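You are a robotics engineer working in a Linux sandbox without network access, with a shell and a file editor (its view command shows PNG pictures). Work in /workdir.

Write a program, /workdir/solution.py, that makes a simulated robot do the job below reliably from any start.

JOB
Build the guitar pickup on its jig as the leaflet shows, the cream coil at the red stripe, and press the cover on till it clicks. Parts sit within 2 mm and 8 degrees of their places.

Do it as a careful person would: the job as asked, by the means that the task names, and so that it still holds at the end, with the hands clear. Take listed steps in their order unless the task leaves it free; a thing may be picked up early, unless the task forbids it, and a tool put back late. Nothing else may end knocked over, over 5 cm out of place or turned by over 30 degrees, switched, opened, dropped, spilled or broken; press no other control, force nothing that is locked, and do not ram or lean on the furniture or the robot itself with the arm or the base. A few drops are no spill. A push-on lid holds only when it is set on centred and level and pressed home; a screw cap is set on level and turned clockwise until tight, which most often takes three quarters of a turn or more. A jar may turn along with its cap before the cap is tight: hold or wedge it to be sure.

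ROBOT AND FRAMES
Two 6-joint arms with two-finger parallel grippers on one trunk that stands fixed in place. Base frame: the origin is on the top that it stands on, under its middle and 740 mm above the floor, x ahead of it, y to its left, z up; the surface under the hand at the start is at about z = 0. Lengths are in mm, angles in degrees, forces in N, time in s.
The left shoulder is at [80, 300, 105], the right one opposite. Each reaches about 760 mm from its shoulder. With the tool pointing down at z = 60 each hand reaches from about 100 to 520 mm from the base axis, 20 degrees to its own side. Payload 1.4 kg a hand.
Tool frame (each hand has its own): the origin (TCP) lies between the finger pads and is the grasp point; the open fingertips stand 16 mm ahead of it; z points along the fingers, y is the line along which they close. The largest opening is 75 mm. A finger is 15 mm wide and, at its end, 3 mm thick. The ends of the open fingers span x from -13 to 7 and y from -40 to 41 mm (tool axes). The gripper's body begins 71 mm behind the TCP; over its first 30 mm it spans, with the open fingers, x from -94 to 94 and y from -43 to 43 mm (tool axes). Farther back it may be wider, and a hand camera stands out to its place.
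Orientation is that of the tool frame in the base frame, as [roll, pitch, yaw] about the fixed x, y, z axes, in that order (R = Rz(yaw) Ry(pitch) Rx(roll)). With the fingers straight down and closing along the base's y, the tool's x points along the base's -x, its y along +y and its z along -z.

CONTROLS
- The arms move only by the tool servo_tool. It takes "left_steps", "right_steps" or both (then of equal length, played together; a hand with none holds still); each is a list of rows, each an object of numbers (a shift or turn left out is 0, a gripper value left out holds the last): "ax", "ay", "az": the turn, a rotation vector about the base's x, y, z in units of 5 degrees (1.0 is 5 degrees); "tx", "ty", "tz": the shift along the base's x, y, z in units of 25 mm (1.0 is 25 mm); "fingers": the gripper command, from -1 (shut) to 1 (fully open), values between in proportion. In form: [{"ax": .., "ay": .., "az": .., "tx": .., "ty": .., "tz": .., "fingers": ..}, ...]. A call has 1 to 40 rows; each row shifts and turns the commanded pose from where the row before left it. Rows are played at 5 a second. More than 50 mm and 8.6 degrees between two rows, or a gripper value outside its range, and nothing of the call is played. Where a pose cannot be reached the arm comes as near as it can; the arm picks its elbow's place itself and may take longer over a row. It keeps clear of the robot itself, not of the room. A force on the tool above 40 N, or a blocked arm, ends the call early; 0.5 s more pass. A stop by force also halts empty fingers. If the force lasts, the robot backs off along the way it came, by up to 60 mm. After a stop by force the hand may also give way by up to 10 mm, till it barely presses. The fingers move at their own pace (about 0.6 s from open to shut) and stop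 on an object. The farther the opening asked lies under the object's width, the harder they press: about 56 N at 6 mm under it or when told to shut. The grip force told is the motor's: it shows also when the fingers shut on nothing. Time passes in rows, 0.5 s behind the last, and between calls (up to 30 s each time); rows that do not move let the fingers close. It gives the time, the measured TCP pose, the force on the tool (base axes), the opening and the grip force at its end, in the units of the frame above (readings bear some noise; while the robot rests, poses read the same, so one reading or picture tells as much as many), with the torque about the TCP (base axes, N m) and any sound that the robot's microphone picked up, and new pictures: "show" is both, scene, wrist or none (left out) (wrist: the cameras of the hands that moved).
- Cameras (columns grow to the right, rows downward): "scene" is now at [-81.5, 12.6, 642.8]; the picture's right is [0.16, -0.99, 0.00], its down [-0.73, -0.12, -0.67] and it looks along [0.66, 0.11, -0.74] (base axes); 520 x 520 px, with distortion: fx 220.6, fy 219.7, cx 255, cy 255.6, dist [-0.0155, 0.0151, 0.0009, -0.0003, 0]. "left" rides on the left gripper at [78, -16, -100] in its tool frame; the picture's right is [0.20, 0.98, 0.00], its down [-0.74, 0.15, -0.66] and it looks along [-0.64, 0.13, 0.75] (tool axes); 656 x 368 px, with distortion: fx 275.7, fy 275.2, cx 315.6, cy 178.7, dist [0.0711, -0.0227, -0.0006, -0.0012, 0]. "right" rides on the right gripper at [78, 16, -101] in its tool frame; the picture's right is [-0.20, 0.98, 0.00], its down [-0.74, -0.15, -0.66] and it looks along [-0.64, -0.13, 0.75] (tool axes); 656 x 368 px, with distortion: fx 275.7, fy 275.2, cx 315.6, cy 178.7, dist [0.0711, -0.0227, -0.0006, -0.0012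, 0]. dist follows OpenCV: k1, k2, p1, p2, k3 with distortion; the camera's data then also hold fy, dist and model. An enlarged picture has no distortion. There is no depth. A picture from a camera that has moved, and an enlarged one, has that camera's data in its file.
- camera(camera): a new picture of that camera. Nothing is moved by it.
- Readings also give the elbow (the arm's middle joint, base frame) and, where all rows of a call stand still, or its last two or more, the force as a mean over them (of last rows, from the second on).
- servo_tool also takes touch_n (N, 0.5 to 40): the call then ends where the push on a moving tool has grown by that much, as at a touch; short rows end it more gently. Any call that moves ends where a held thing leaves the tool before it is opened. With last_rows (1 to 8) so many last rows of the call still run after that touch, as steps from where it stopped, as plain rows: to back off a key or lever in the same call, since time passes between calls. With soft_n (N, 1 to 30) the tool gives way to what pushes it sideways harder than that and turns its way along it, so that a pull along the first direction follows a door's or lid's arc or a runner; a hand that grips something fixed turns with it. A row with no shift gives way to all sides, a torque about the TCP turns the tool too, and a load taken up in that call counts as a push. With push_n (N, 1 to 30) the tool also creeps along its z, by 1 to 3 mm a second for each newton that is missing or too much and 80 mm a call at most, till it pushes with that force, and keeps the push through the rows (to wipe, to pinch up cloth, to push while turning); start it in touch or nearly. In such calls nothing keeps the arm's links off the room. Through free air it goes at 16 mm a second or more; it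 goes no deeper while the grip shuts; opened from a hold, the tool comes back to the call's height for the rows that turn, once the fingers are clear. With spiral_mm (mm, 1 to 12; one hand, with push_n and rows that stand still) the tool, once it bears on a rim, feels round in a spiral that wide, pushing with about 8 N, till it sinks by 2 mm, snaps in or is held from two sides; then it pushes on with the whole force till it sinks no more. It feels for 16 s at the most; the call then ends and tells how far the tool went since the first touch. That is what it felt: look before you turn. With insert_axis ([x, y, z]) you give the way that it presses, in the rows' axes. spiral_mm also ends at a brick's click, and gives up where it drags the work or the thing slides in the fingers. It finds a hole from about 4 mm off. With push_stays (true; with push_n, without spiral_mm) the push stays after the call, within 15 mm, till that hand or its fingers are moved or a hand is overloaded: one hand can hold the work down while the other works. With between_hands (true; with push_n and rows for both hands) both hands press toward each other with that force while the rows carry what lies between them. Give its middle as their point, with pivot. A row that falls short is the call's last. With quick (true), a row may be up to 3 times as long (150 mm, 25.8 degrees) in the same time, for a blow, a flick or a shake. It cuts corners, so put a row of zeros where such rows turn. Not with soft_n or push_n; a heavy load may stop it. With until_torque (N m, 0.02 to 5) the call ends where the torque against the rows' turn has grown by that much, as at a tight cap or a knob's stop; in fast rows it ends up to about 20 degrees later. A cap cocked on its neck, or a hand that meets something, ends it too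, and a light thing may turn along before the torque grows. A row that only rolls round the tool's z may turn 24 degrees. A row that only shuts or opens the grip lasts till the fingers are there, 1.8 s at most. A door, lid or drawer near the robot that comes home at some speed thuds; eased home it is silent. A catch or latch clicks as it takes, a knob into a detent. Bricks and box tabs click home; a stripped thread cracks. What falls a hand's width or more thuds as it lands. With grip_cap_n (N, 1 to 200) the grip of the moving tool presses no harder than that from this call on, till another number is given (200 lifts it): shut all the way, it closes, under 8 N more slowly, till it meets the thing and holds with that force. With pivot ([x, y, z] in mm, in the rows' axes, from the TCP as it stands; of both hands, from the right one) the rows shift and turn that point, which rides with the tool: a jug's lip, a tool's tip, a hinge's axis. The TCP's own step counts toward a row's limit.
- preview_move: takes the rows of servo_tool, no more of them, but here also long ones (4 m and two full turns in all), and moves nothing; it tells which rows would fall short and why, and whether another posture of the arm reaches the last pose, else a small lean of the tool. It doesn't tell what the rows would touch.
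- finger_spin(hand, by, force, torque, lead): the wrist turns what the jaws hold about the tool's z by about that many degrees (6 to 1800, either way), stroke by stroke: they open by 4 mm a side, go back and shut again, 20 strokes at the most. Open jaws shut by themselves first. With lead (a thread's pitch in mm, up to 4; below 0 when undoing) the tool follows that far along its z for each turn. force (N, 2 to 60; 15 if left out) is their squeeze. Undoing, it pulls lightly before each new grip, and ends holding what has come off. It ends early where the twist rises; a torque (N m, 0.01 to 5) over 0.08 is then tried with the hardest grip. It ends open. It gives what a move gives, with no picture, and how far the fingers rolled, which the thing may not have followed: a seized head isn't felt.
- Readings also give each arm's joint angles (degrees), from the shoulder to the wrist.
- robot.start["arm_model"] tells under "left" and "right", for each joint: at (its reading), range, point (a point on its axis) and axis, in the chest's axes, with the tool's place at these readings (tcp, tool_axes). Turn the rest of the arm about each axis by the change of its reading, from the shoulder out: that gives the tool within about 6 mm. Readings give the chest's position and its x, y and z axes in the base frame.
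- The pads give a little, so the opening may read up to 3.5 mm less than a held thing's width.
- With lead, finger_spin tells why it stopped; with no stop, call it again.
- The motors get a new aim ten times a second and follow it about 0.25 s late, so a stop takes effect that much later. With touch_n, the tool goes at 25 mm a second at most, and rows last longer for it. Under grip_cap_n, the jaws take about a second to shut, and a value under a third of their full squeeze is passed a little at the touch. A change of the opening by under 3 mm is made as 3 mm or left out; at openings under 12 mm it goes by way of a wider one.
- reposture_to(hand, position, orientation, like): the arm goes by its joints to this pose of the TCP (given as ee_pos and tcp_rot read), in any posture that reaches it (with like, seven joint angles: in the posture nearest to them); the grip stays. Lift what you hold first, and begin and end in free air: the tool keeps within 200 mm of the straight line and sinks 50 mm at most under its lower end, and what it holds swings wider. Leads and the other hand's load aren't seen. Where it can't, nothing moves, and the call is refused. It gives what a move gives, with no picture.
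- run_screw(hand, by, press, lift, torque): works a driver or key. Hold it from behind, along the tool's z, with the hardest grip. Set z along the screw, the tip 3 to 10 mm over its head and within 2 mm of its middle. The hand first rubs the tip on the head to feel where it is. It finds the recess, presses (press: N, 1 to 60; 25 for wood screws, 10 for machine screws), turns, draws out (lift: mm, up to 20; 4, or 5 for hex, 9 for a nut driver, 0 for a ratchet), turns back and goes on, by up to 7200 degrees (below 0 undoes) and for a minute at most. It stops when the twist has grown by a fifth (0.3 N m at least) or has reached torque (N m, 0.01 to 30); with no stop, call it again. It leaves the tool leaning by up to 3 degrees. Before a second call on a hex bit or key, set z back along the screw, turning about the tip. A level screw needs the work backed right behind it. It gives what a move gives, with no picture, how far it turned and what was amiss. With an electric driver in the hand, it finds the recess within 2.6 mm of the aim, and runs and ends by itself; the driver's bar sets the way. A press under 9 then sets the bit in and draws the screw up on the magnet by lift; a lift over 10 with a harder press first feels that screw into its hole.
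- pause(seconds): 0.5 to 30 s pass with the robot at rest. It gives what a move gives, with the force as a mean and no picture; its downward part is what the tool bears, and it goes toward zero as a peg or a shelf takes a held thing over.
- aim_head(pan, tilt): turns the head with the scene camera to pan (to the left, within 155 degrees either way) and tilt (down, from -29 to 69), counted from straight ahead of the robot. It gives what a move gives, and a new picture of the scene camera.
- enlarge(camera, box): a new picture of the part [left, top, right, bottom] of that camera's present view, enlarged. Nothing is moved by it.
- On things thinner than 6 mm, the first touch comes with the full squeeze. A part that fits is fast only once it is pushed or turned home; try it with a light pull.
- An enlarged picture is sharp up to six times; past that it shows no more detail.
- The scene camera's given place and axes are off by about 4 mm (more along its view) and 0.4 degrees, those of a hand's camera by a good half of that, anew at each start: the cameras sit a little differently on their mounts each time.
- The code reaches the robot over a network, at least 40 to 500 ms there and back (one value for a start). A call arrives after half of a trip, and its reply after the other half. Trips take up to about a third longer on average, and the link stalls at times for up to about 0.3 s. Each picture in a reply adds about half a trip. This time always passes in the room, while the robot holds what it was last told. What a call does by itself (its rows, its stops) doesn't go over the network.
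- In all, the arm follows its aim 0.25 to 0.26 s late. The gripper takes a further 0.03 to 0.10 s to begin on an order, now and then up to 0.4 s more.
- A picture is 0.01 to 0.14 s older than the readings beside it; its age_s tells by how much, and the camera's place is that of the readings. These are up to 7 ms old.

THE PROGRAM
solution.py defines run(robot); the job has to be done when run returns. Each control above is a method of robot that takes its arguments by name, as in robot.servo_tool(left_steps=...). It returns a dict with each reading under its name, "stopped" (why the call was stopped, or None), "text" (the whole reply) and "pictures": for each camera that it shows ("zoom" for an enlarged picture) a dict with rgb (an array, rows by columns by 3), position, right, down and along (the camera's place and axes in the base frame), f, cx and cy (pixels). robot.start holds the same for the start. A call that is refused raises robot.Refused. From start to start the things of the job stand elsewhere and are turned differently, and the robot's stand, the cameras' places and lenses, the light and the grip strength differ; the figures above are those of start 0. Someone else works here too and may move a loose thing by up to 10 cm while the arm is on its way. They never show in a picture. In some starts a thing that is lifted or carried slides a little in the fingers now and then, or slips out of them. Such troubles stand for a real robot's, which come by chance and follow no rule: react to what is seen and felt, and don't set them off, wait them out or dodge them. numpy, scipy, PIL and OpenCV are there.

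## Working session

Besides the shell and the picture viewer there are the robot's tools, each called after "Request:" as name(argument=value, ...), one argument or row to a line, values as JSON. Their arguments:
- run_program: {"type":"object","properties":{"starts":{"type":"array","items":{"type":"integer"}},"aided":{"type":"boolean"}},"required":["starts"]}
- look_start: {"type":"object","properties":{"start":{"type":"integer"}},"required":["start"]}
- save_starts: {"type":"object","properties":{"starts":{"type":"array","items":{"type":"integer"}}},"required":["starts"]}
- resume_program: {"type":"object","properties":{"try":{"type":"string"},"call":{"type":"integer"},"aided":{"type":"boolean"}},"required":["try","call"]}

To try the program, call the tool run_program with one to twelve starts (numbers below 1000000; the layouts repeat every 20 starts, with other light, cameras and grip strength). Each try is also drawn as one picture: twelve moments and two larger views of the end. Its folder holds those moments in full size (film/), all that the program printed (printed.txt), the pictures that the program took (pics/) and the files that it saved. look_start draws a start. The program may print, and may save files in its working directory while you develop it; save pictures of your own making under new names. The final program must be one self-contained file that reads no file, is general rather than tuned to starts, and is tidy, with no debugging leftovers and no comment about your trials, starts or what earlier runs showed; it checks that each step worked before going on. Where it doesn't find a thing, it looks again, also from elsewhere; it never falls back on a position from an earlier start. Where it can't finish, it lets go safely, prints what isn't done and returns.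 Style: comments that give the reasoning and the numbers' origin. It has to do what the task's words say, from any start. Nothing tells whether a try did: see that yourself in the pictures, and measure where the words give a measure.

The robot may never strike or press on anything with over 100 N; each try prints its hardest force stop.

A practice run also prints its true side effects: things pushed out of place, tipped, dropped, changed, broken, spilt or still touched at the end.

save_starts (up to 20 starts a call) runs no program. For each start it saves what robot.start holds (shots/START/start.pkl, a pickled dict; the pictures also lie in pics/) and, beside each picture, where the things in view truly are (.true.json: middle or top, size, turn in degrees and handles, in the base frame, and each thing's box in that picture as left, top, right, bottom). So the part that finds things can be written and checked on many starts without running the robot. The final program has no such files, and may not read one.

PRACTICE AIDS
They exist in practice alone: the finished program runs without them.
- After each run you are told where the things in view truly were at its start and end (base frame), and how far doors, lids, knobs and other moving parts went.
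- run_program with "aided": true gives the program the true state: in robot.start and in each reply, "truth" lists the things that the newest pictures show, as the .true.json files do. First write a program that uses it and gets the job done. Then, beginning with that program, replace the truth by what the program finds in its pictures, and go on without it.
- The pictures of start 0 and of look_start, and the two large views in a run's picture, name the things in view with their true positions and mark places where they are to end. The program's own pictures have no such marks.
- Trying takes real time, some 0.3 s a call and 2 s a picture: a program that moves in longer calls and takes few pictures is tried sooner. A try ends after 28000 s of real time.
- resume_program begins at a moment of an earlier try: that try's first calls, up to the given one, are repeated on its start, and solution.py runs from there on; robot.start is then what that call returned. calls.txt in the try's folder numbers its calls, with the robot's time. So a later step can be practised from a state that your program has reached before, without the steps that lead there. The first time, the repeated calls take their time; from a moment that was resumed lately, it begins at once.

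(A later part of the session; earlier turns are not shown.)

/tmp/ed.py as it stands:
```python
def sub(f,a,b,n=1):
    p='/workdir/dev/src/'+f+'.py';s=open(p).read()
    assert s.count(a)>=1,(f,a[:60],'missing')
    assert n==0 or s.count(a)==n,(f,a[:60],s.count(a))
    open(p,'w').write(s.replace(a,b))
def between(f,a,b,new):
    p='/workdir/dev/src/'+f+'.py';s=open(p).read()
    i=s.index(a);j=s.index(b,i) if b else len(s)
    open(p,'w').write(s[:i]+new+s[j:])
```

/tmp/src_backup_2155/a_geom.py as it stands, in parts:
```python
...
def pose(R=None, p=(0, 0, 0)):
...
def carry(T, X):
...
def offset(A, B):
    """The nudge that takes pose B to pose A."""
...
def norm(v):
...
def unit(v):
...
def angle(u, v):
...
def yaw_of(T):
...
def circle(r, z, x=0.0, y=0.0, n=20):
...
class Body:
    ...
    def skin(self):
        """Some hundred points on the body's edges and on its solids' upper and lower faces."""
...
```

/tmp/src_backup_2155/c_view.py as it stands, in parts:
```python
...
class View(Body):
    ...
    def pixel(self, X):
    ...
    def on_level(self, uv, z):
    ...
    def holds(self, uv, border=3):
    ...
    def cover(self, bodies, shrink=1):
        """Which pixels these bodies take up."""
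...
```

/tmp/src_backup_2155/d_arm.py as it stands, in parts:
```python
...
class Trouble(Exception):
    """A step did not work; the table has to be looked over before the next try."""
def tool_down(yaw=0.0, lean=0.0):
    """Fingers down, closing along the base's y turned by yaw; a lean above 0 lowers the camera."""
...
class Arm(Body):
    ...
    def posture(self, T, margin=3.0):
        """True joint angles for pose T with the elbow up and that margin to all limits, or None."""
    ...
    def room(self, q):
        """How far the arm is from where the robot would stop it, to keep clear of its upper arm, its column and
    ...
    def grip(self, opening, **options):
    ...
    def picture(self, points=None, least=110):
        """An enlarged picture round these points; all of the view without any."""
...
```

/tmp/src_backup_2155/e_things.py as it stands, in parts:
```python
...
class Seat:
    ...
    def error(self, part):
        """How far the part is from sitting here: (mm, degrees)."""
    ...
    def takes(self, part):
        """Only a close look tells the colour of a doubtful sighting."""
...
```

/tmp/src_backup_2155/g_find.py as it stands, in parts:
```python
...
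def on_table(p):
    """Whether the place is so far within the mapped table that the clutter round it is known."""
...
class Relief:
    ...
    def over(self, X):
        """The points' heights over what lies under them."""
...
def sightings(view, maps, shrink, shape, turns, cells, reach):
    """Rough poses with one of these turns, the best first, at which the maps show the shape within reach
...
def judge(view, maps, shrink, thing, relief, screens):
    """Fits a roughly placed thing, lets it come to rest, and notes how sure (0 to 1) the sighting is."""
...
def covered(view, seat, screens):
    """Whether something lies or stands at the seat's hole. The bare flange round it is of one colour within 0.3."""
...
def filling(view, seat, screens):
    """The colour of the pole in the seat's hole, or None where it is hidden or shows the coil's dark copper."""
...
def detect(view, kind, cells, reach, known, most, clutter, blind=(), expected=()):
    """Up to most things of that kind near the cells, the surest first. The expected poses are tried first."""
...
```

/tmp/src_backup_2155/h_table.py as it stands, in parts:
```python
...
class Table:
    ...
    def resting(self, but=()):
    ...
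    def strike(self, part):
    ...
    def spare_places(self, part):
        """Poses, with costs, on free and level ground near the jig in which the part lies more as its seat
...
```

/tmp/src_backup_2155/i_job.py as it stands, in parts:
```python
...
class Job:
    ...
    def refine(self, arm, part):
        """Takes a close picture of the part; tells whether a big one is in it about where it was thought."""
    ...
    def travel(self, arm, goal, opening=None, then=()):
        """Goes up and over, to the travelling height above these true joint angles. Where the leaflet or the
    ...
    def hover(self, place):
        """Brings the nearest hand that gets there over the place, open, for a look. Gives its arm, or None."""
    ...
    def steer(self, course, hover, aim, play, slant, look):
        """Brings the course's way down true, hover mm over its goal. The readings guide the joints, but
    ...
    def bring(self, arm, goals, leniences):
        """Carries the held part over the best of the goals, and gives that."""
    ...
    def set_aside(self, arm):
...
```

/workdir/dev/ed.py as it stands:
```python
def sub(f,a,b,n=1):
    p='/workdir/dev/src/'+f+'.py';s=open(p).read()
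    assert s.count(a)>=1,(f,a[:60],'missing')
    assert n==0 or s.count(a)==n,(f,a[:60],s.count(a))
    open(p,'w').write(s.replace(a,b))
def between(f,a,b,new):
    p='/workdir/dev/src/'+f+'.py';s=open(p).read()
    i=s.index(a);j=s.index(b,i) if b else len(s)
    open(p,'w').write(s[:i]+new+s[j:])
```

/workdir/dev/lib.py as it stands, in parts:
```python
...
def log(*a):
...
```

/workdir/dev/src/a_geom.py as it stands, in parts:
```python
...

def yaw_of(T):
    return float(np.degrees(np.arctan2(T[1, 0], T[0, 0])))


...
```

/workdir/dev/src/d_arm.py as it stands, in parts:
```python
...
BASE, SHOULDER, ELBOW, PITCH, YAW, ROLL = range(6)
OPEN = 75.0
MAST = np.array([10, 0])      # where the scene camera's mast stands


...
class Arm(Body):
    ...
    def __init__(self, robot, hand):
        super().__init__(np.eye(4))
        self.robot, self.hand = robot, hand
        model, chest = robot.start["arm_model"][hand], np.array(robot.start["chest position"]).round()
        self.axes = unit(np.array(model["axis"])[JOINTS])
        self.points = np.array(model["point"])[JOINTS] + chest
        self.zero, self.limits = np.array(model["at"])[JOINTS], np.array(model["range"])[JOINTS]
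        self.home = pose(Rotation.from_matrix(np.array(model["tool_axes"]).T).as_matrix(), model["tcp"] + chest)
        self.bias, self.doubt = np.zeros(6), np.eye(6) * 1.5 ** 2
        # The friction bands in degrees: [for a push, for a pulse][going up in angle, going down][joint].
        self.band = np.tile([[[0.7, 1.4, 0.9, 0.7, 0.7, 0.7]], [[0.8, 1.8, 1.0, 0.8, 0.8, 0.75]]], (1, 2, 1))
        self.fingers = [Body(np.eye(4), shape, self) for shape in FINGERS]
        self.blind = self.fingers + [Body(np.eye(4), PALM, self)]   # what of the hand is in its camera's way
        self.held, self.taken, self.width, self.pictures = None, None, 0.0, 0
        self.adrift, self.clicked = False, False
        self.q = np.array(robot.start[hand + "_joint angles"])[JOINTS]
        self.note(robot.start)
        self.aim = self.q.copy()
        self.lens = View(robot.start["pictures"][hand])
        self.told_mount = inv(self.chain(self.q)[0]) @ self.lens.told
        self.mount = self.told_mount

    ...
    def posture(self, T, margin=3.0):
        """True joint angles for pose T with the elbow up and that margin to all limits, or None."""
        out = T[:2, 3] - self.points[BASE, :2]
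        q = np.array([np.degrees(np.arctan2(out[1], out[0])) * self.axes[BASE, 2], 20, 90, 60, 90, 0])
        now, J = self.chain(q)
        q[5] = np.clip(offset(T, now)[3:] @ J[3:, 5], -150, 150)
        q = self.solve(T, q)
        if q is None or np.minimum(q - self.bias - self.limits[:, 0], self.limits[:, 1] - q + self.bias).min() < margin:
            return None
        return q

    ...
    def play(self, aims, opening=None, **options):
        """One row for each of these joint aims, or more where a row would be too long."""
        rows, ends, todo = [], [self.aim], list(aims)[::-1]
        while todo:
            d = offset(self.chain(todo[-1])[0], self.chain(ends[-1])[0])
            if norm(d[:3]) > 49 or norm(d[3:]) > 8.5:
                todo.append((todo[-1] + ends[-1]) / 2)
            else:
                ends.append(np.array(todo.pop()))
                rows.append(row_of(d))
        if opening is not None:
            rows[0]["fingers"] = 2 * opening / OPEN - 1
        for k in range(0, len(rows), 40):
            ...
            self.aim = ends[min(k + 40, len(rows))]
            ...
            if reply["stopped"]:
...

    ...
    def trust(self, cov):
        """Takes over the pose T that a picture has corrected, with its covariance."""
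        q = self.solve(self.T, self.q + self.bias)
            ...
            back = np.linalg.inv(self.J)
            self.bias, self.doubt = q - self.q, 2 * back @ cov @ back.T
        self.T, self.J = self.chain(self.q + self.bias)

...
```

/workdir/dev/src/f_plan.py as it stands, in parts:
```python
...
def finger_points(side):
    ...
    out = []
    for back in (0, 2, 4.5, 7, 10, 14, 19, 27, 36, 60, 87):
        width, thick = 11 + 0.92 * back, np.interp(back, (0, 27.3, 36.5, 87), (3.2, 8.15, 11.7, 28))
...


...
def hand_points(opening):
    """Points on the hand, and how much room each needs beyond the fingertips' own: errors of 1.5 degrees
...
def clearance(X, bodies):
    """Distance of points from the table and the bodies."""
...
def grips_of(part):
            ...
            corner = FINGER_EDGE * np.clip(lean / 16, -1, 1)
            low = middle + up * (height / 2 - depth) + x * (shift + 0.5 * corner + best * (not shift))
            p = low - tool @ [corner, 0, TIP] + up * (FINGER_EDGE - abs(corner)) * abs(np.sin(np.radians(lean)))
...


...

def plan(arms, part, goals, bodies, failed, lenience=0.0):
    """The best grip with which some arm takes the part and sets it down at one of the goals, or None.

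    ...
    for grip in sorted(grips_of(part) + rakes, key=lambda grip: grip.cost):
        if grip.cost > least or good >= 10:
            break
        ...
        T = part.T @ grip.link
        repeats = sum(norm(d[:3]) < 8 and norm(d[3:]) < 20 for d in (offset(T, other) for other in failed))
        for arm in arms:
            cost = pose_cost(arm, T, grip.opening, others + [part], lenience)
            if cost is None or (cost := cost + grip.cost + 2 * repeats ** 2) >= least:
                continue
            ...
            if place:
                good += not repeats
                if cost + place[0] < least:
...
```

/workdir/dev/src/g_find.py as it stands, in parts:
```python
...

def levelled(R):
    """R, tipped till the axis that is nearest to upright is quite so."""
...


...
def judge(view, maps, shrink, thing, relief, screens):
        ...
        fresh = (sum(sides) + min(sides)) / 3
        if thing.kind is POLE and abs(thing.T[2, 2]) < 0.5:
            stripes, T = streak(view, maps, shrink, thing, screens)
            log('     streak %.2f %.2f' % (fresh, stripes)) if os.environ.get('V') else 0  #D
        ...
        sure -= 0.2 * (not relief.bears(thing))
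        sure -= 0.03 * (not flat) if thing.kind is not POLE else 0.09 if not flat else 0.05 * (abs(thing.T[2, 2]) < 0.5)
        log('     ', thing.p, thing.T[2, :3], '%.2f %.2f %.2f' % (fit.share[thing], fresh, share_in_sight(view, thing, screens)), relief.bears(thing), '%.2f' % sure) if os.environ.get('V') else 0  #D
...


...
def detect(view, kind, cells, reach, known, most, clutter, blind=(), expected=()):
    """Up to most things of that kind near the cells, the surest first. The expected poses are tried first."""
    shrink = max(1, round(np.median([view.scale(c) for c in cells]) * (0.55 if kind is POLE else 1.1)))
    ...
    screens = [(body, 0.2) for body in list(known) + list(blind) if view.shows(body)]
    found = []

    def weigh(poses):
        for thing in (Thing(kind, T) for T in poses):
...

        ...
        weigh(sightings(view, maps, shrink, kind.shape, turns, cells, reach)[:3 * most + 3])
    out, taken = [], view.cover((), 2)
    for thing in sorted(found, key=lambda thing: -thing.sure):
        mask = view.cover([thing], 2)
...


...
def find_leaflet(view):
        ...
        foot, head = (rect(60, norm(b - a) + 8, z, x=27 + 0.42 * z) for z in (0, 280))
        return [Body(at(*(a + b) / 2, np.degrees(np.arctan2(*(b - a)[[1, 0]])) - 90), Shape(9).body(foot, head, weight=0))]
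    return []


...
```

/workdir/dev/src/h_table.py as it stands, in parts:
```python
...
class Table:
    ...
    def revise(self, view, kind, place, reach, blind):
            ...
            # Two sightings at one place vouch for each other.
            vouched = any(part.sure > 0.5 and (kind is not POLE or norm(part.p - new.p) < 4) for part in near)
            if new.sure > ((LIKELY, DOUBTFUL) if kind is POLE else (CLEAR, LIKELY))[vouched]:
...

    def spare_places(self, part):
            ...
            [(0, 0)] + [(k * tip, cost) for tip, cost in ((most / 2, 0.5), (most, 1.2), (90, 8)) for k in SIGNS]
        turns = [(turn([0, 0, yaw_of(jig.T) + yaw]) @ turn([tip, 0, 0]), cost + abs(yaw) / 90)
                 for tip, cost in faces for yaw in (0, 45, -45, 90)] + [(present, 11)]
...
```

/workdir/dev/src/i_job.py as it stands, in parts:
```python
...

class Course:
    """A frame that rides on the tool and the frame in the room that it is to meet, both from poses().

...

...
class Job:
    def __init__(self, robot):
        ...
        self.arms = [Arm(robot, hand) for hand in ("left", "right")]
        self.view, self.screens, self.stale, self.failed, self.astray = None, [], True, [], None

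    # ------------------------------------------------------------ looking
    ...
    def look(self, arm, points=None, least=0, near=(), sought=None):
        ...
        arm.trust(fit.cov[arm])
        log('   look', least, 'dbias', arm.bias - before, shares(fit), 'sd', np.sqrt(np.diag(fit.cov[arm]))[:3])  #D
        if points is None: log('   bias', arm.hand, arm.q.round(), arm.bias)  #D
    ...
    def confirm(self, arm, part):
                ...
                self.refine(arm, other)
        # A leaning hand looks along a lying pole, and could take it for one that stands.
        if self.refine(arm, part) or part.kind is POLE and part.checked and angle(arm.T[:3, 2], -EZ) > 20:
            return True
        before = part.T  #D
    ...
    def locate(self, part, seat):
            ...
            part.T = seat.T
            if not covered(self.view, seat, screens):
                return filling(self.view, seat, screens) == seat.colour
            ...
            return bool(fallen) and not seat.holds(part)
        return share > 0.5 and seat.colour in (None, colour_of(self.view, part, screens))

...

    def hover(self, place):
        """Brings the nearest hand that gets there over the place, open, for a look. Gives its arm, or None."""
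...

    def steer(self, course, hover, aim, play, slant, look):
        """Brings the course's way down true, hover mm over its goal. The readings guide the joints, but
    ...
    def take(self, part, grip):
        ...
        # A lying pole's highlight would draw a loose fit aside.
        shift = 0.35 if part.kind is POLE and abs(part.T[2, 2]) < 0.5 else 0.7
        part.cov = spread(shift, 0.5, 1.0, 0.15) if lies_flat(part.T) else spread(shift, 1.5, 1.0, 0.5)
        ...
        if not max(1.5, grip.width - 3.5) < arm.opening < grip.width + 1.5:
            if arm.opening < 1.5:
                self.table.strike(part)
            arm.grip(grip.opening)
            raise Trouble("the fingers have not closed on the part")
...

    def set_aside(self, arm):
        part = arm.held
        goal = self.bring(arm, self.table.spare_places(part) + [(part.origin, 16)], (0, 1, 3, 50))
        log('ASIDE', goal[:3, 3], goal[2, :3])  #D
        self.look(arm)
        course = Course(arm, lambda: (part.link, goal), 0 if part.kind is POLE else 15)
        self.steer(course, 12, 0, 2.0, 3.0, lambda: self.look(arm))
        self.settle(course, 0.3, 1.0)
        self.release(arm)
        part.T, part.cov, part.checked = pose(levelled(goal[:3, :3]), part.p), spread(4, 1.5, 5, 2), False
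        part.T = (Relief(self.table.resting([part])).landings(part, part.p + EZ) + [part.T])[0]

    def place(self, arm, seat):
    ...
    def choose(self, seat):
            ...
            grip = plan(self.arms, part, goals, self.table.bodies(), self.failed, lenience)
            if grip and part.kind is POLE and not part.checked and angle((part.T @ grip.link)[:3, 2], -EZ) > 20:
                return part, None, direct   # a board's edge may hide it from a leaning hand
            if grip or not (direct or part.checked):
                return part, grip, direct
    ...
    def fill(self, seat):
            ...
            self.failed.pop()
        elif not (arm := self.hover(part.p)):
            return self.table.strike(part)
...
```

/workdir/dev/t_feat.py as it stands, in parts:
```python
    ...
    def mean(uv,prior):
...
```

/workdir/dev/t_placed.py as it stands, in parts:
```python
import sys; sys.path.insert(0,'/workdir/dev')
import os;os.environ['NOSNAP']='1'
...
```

View /workdir/runs/033_start2/film/04_385s.png

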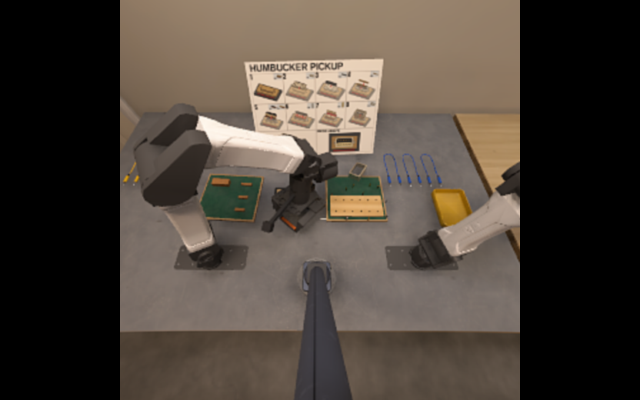

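```bash
cd /workdir; python3 - <<'E'
import sys; sys.path.insert(0,'/workdir/dev')
from ed import *
# --- planning
sub('f_plan','(0, 2, 4.5, 7, 10, 14, 19, 27, 36, 60, 87)','(0, 2, 4.5, 7, 10, 14, 19, 24, 30, 36, 43, 50, 58, 67, 77, 87)')
sub('f_plan','''            low = middle + up''','''            if length > 17.5 and abs(shift + 0.5 * corner) + 0.45 * abs(corner) > length / 2:
                continue   # the pads would hardly reach the part's end
            low = middle + up''')
sub('f_plan','def plan(arms, part, goals, bodies, failed, lenience=0.0):','def plan(arms, part, goals, bodies, failed, lenience=0.0, dearest=np.inf):')
sub('f_plan','if grip.cost > least or good >= 10:','if grip.cost > min(least, dearest) or good >= 10:')
# --- arm
sub('d_arm','''        self.bias, self.doubt = np.zeros(6), np.eye(6) * 1.5 ** 2
''','''        self.bias, self.doubt = np.zeros(6), np.eye(6) * DOUBT ** 2
        self.anchor = self.bias   # the bias that the last good landmarks gave
''')
sub('d_arm','''OPEN = 75.0
''','''OPEN = 75.0
DOUBT = 1.5                   # degrees by which a joint's reading is off, where nothing more is known
''')
sub('d_arm','''        rows, ends, todo = [], [self.aim], list(aims)[::-1]
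''','''        rows, ends, todo = [], [self.aim], [q.clip(self.limits[:, 0] + 0.3, self.limits[:, 1] - 0.3) for q in aims[::-1]]
''')
sub('d_arm','''        """Takes over the pose T that a picture has corrected, with its covariance."""''','''        """Takes over the pose T that a picture has corrected, with twice its covariance: older pictures fade."""''')
sub('d_arm','''            self.bias, self.doubt = q - self.q, 2 * back @ cov @ back.T
''','''            sizes, ways = np.linalg.eigh(2 * back @ cov @ back.T)
            self.bias, self.doubt = q - self.q, ways * sizes.clip(1e-6, DOUBT ** 2) @ ways.T
''')
# --- finding
sub('g_find','''def levelled(R):''','''def fallen(thing):
    return thing.kind is POLE and abs(thing.T[2, 2]) < 0.5


def levelled(R):''')
sub('g_find','if thing.kind is POLE and abs(thing.T[2, 2]) < 0.5:\n            stripes','if fallen(thing):\n            stripes')
sub('g_find','0.05 * (abs(thing.T[2, 2]) < 0.5)','0.05 * fallen(thing)')
between('g_find','    def weigh(poses):','    out, taken = [], view.cover((), 2)','''    def weigh(poses, favour=0.0):
        for thing in (Thing(kind, T) for T in poses):
            judge(view, maps, shrink, thing, relief, screens)
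            # The tray's and the leaflet's lines look like a bar. A plug's pin or a stretch of lead looks like a
            # pole, but has more of the plug or the lead at its end, be it only in the picture.
            false = np.mean(clutter.over(thing.skin() * [1, 1, 0]) < -20) > 0.3
            if kind is POLE:
                false |= clutter.over(carry(thing.T, np.outer(np.linspace(-16, 16, 9), EZ)) * [1, 1, 0]).min() < 0
                sleeve = carry(thing.T, np.vstack([circle(5, z, n=6) for z in range(-16, 17, 4)]))
                thing.sure -= 0.15 * (clutter.over(view.on_level(view.pixel(sleeve), 3) * [1, 1, 0]).min() < 0)
            if thing.sure > DOUBTFUL and thing.colour in kind.colours and on_table(thing.p) and not false:
                found[thing] = thing.sure + favour

    weigh(expected, 0.05)
    for turns in kind.rests if sum(thing.sure > CLEAR for thing in found) < most else ():
        weigh(sightings(view, maps, shrink, kind.shape, turns, cells, reach)[:3 * most + 3])
''')
sub('g_find','''    found = []

    def weigh''','''    found = {}

    def weigh''')
sub('g_find','for thing in sorted(found, key=lambda thing: -thing.sure):','for thing in sorted(found, key=found.get)[::-1]:')
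sub('g_find','The expected poses are tried first."""','The expected poses are favoured."""')
sub('h_table','vouched = any(part.sure > 0.5 and (kind is not POLE or norm(part.p - new.p) < 4) for part in near)',
 'vouched = any(part.sure > LIKELY and (kind is not POLE or norm(part.p - new.p) < 6) for part in near)')
# --- job
sub('i_job','''        log('   look', least''','''        if sum(count * fit.share[thing] for thing, count in fit.count.items() if thing.kind is not POLE) > 30:
            arm.anchor = arm.bias
        elif np.abs(arm.bias - arm.anchor).max() > 4:   # a lone pole is too faint a guide to be followed far
            arm.bias = arm.anchor
            raise Trouble("the hand has lost its bearings")
        log('   look', least''')
sub('i_job','''        # A leaning hand looks along a lying pole, and could take it for one that stands.
        if self.refine(arm, part) or part.kind is POLE and part.checked and angle(arm.T[:3, 2], -EZ) > 20:
''','''        if self.refine(arm, part) or part.checked and shows_poorly(part, arm.T):
''')
sub('i_job','''class Course:''','''def shows_poorly(part, T):
    """A hand that is to take a fallen pole looks along it, so that it is faint and may seem to stand; a hand
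    that leans may have a board's edge in the way."""
    return fallen(part) or part.kind is POLE and angle(T[:3, 2], -EZ) > 20


class Course:''')
sub('i_job','''            if grip and part.kind is POLE and not part.checked and angle((part.T @ grip.link)[:3, 2], -EZ) > 20:
                return part, None, direct   # a board's edge may hide it from a leaning hand
''','''            if grip and not part.checked and shows_poorly(part, part.T @ grip.link):
                return part, None, direct
''')
sub('i_job','shift = 0.35 if part.kind is POLE and abs(part.T[2, 2]) < 0.5 else 0.7','shift = 0.35 if fallen(part) else 0.7')
between('i_job','    def hover(self, place):','    def steer(','''    def hover(self, place, axis=None):
        """Brings the nearest hand that gets there over the place, open, for a look; if it can, the camera looks
        across the axis. Gives its arm, or None."""
        X = hand_points(OPEN)[0]
        for arm in sorted(self.arms, key=lambda arm: norm(arm.points[BASE] - place)):
            out = (place - arm.points[BASE]) * [1, 1, 0]
            yaw = heading(out)
            across = 0 if axis is None else np.clip((heading(axis) - yaw) % 180 - 90, -65, 65)
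            for twist, lean, back in ((across, 0, 0), (0, 0, 0), (0, 15, 20), (0, -20, -15), (0, 25, 60), (0, -30, -40)):
                T = pose(tool_down(yaw + twist, lean), place * [1, 1, 0] - back * unit(out) + (SAFE + TIP + 4) * EZ)
                q = arm.posture(T)
                if q is not None and q[ELBOW] > 14 and min(arm.room(q), clearance(carry(T, X), self.table.walls).min()) > 11:
                    self.travel(arm, q, OPEN)
                    return arm
        return None

''')
sub('i_job','elif not (arm := self.hover(part.p)):','elif not (arm := self.hover(part.p, part.T[:3, 2] if fallen(part) else None)):')
sub('a_geom','''def yaw_of(T):
    return float(np.degrees(np.arctan2(T[1, 0], T[0, 0])))''','''def heading(v):
    return float(np.degrees(np.arctan2(v[1], v[0])))''')
sub('h_table','yaw_of(jig.T)','heading(jig.T[:3, 0])')
sub('g_find',"np.degrees(np.arctan2(*(b - a)[[1, 0]])) - 90","heading(b - a) - 90")
sub('d_arm',"np.degrees(np.arctan2(out[1], out[0])) * self.axes","heading(out) * self.axes")
sub('i_job','''            if arm.opening < 1.5:
                self.table.strike(part)
''','''            if arm.opening < 1.5 and sum(norm(T[:3, 3] - arm.p) < 25 for T in self.failed) > 1:
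                self.table.strike(part)
''')
between('i_job','    def set_aside(self, arm):','        log(\'ASIDE\'','''    def set_aside(self, arm):
        """Sets the held part down on free ground; a pole so that a hand can take it from there to its seat."""
        part, bodies = arm.held, self.table.bodies()
        goals = self.table.spare_places(part)
        for seat in [seat for seat in self.table.seats if part.kind is POLE and seat.takes(part) and not seat.part][:1]:
            goals = [(goal, cost + 6 * (plan(self.arms, Thing(POLE, goal), seat.goals(), bodies, (), 0, 3.3) is None))
                     for goal, cost in goals if cost < 2.1] + [(goal, cost) for goal, cost in goals if cost > 10]
        # A place that has been tried before has not helped.
        goals = [(goal, cost + 3 * repeats(goal, self.asides)) for goal, cost in goals] + [(part.origin, 16)]
        goal = self.bring(arm, sorted(goals, key=lambda goal: goal[1]), (0, 1, 3, 50))
        self.asides.append(goal)
''')
sub('i_job','''        self.view, self.screens, self.stale, self.failed, self.astray = None, [], True, [], None
''','''        self.view, self.screens = None, []    # the last picture, and what may hide things in it
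        self.stale, self.astray = True, None  # whether the map has to be made anew; the seat whose part is on its way
        self.failed, self.asides = [], []     # the tool's poses in failed grips; where parts have been set aside
''')
sub('f_plan','''        repeats = sum(norm(d[:3]) < 8 and norm(d[3:]) < 20 for d in (offset(T, other) for other in failed))
''','''        again = repeats(T, failed)
''')
sub('f_plan','2 * repeats ** 2','2 * again ** 2')
sub('f_plan','good += not repeats','good += not again')
sub('f_plan','''def plan(arms''','''def repeats(T, poses):
    """How many of the poses are much like T."""
    return sum(norm(d[:3]) < 8 and norm(d[3:]) < 20 for d in (offset(T, other) for other in poses))


def plan(arms''')
between('i_job','''            if not covered(self.view, seat, screens):''','''        return share > 0.5 and''','''            if angle(self.view.p - part.p, EZ) > 68:   # a grazing view shows little of the flange
                return share > 0.6 and filling(self.view, seat, screens) == seat.colour
            if not covered(self.view, seat, screens):
                return filling(self.view, seat, screens) == seat.colour
            found = detect(self.view, POLE, [part.p + 11 * EZ], 22, self.table.resting([part]), 1, self.table.clutter,
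                           self.view.carrier.blind)
            log('  COVERED', [(p.p - part.p, p.T[2, 2], p.sure, p.colour) for p in found])  #D
            part.T = (found + [part])[0].T
            return not seat.holds(part) and seat.error(part)[0] < 25
''')
E
grep -n "yaw_of" -r dev/src dev/*.py | head; cat dev/t_placed.py
```

```text
import sys; sys.path.insert(0,'/workdir/dev')
import os;os.environ['NOSNAP']='1'
from lib import *
import lib
from multiprocessing import Pool
def one(f):
    lib._log[0]=open('/dev/null','w')
    job,arm,part,seat=load(f)
    if part.kind is not POLE: return
    tb=job.table;view=job.view;t=time.time()
    ok=job.locate(part,seat);sh=Fit({part:spread(.15,.7,1,.8)},[(view,part,[s for s in job.screens if s[0] is not part])],(5,4,3,2.5,2)).share[part]
    part.T=seat.T
    known=tb.fixtures+tb.seated()+[part]
    tb.clutter=Relief()
    s=detect(view,POLE,[seat.T[:3,3]+11*EZ],22,known,1,tb.clutter,arm.blind)
    return f[5:-11],tb.seats.index(seat),ok,round(sh,2),[(round(float(p.sure),2),p.colour,(p.p-seat.T[:3,3]).round().tolist(),round(float(p.T[2,2]),1)) for p in s],round(time.time()-t,1)
if __name__=='__main__':
    with Pool(2) as P: R=[r for r in P.map(one,sorted(glob.glob('runs/03[12]*/o/*placed.pkl'))) if r]
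    print(len(R),np.mean([r[-1] for r in R]))
    for r in R:
        if r[3]<.5 or r[4] and r[4][0][0]>.42 or not r[2]: print(*r)
```

```bash
cd /workdir; ls; ls dev dev/src; wc -l dev/src/*; cat dev/dev_solution.py; cat dev/build.py
```

```text
dev
ev.sh
lg.sh
log.txt
ov.py
ov2.py
pics
runs
shots
solution.py
start0
tile.py
tp.sh
dev:
__pycache__
an1.py
an2.py
build.py
dev_solution.py
ed.py
f1.py
head.txt
k0.py
kin0.py
lib.py
m0.py
old_view.py
p_poles.py
par.py
plot.py
show.py
src
t_bias.py
t_bias2.py
t_bias3.py
t_cands.py
t_coil.py
t_col.py
t_crop.py
t_crops.py
t_feat.py
t_find.py
t_loc.py
t_map.py
t_odd.py
t_odd2.py
t_placed.py
t_plan.py
t_pole.py
t_resurvey.py
t_scatter.py
t_self.py
t_self2.py
t_v.py

dev/src:
a_geom.py
b_parts.py
c_view.py
d_arm.py
e_things.py
f_plan.py
g_find.py
h_table.py
i_job.py
j_run.py
   231 dev/src/a_geom.py
   122 dev/src/b_parts.py
   360 dev/src/c_view.py
   255 dev/src/d_arm.py
   121 dev/src/e_things.py
   186 dev/src/f_plan.py
   382 dev/src/g_find.py
   147 dev/src/h_table.py
   646 dev/src/i_job.py
    11 dev/src/j_run.py
  2461 total
import sys, signal; sys.path.insert(0,'/workdir/dev')
import lib
def run(robot):
    def bark(*a): raise lib.Watchdog('ALARM')
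    try: signal.signal(signal.SIGALRM, bark); signal.alarm(lib.LIMIT+120)
    except Exception as e: lib.log('no alarm', e)
    try: lib.run(robot)
    except lib.Watchdog as w:
        import traceback; lib.log('WATCHDOG', w, traceback.format_exc()[-900:])
    except Exception:
        import traceback; lib.log('CRASH', traceback.format_exc()); raise
import glob,re,sys
out=[open('/workdir/dev/head.txt').read().rstrip()]
for f in sorted(glob.glob('/workdir/dev/src/*.py')):
    out.append('\n'.join(l for l in open(f).read().rstrip().split('\n') if not l.endswith('#D')))
s=out[0]+'\n'+'\n\n\n'.join(out[1:])+'\n'
assert not re.search(r'\b(log|snap|dump|save|freeze)\(',s.replace('np.log(','')),re.findall(r'.*\b(?:log|snap|dump|save|freeze)\(.*',s)
compile(s,'solution.py','exec')
open(sys.argv[1] if len(sys.argv)>1 else '/workdir/solution.py','w').write(s);print(s.count('\n'),'lines')
```

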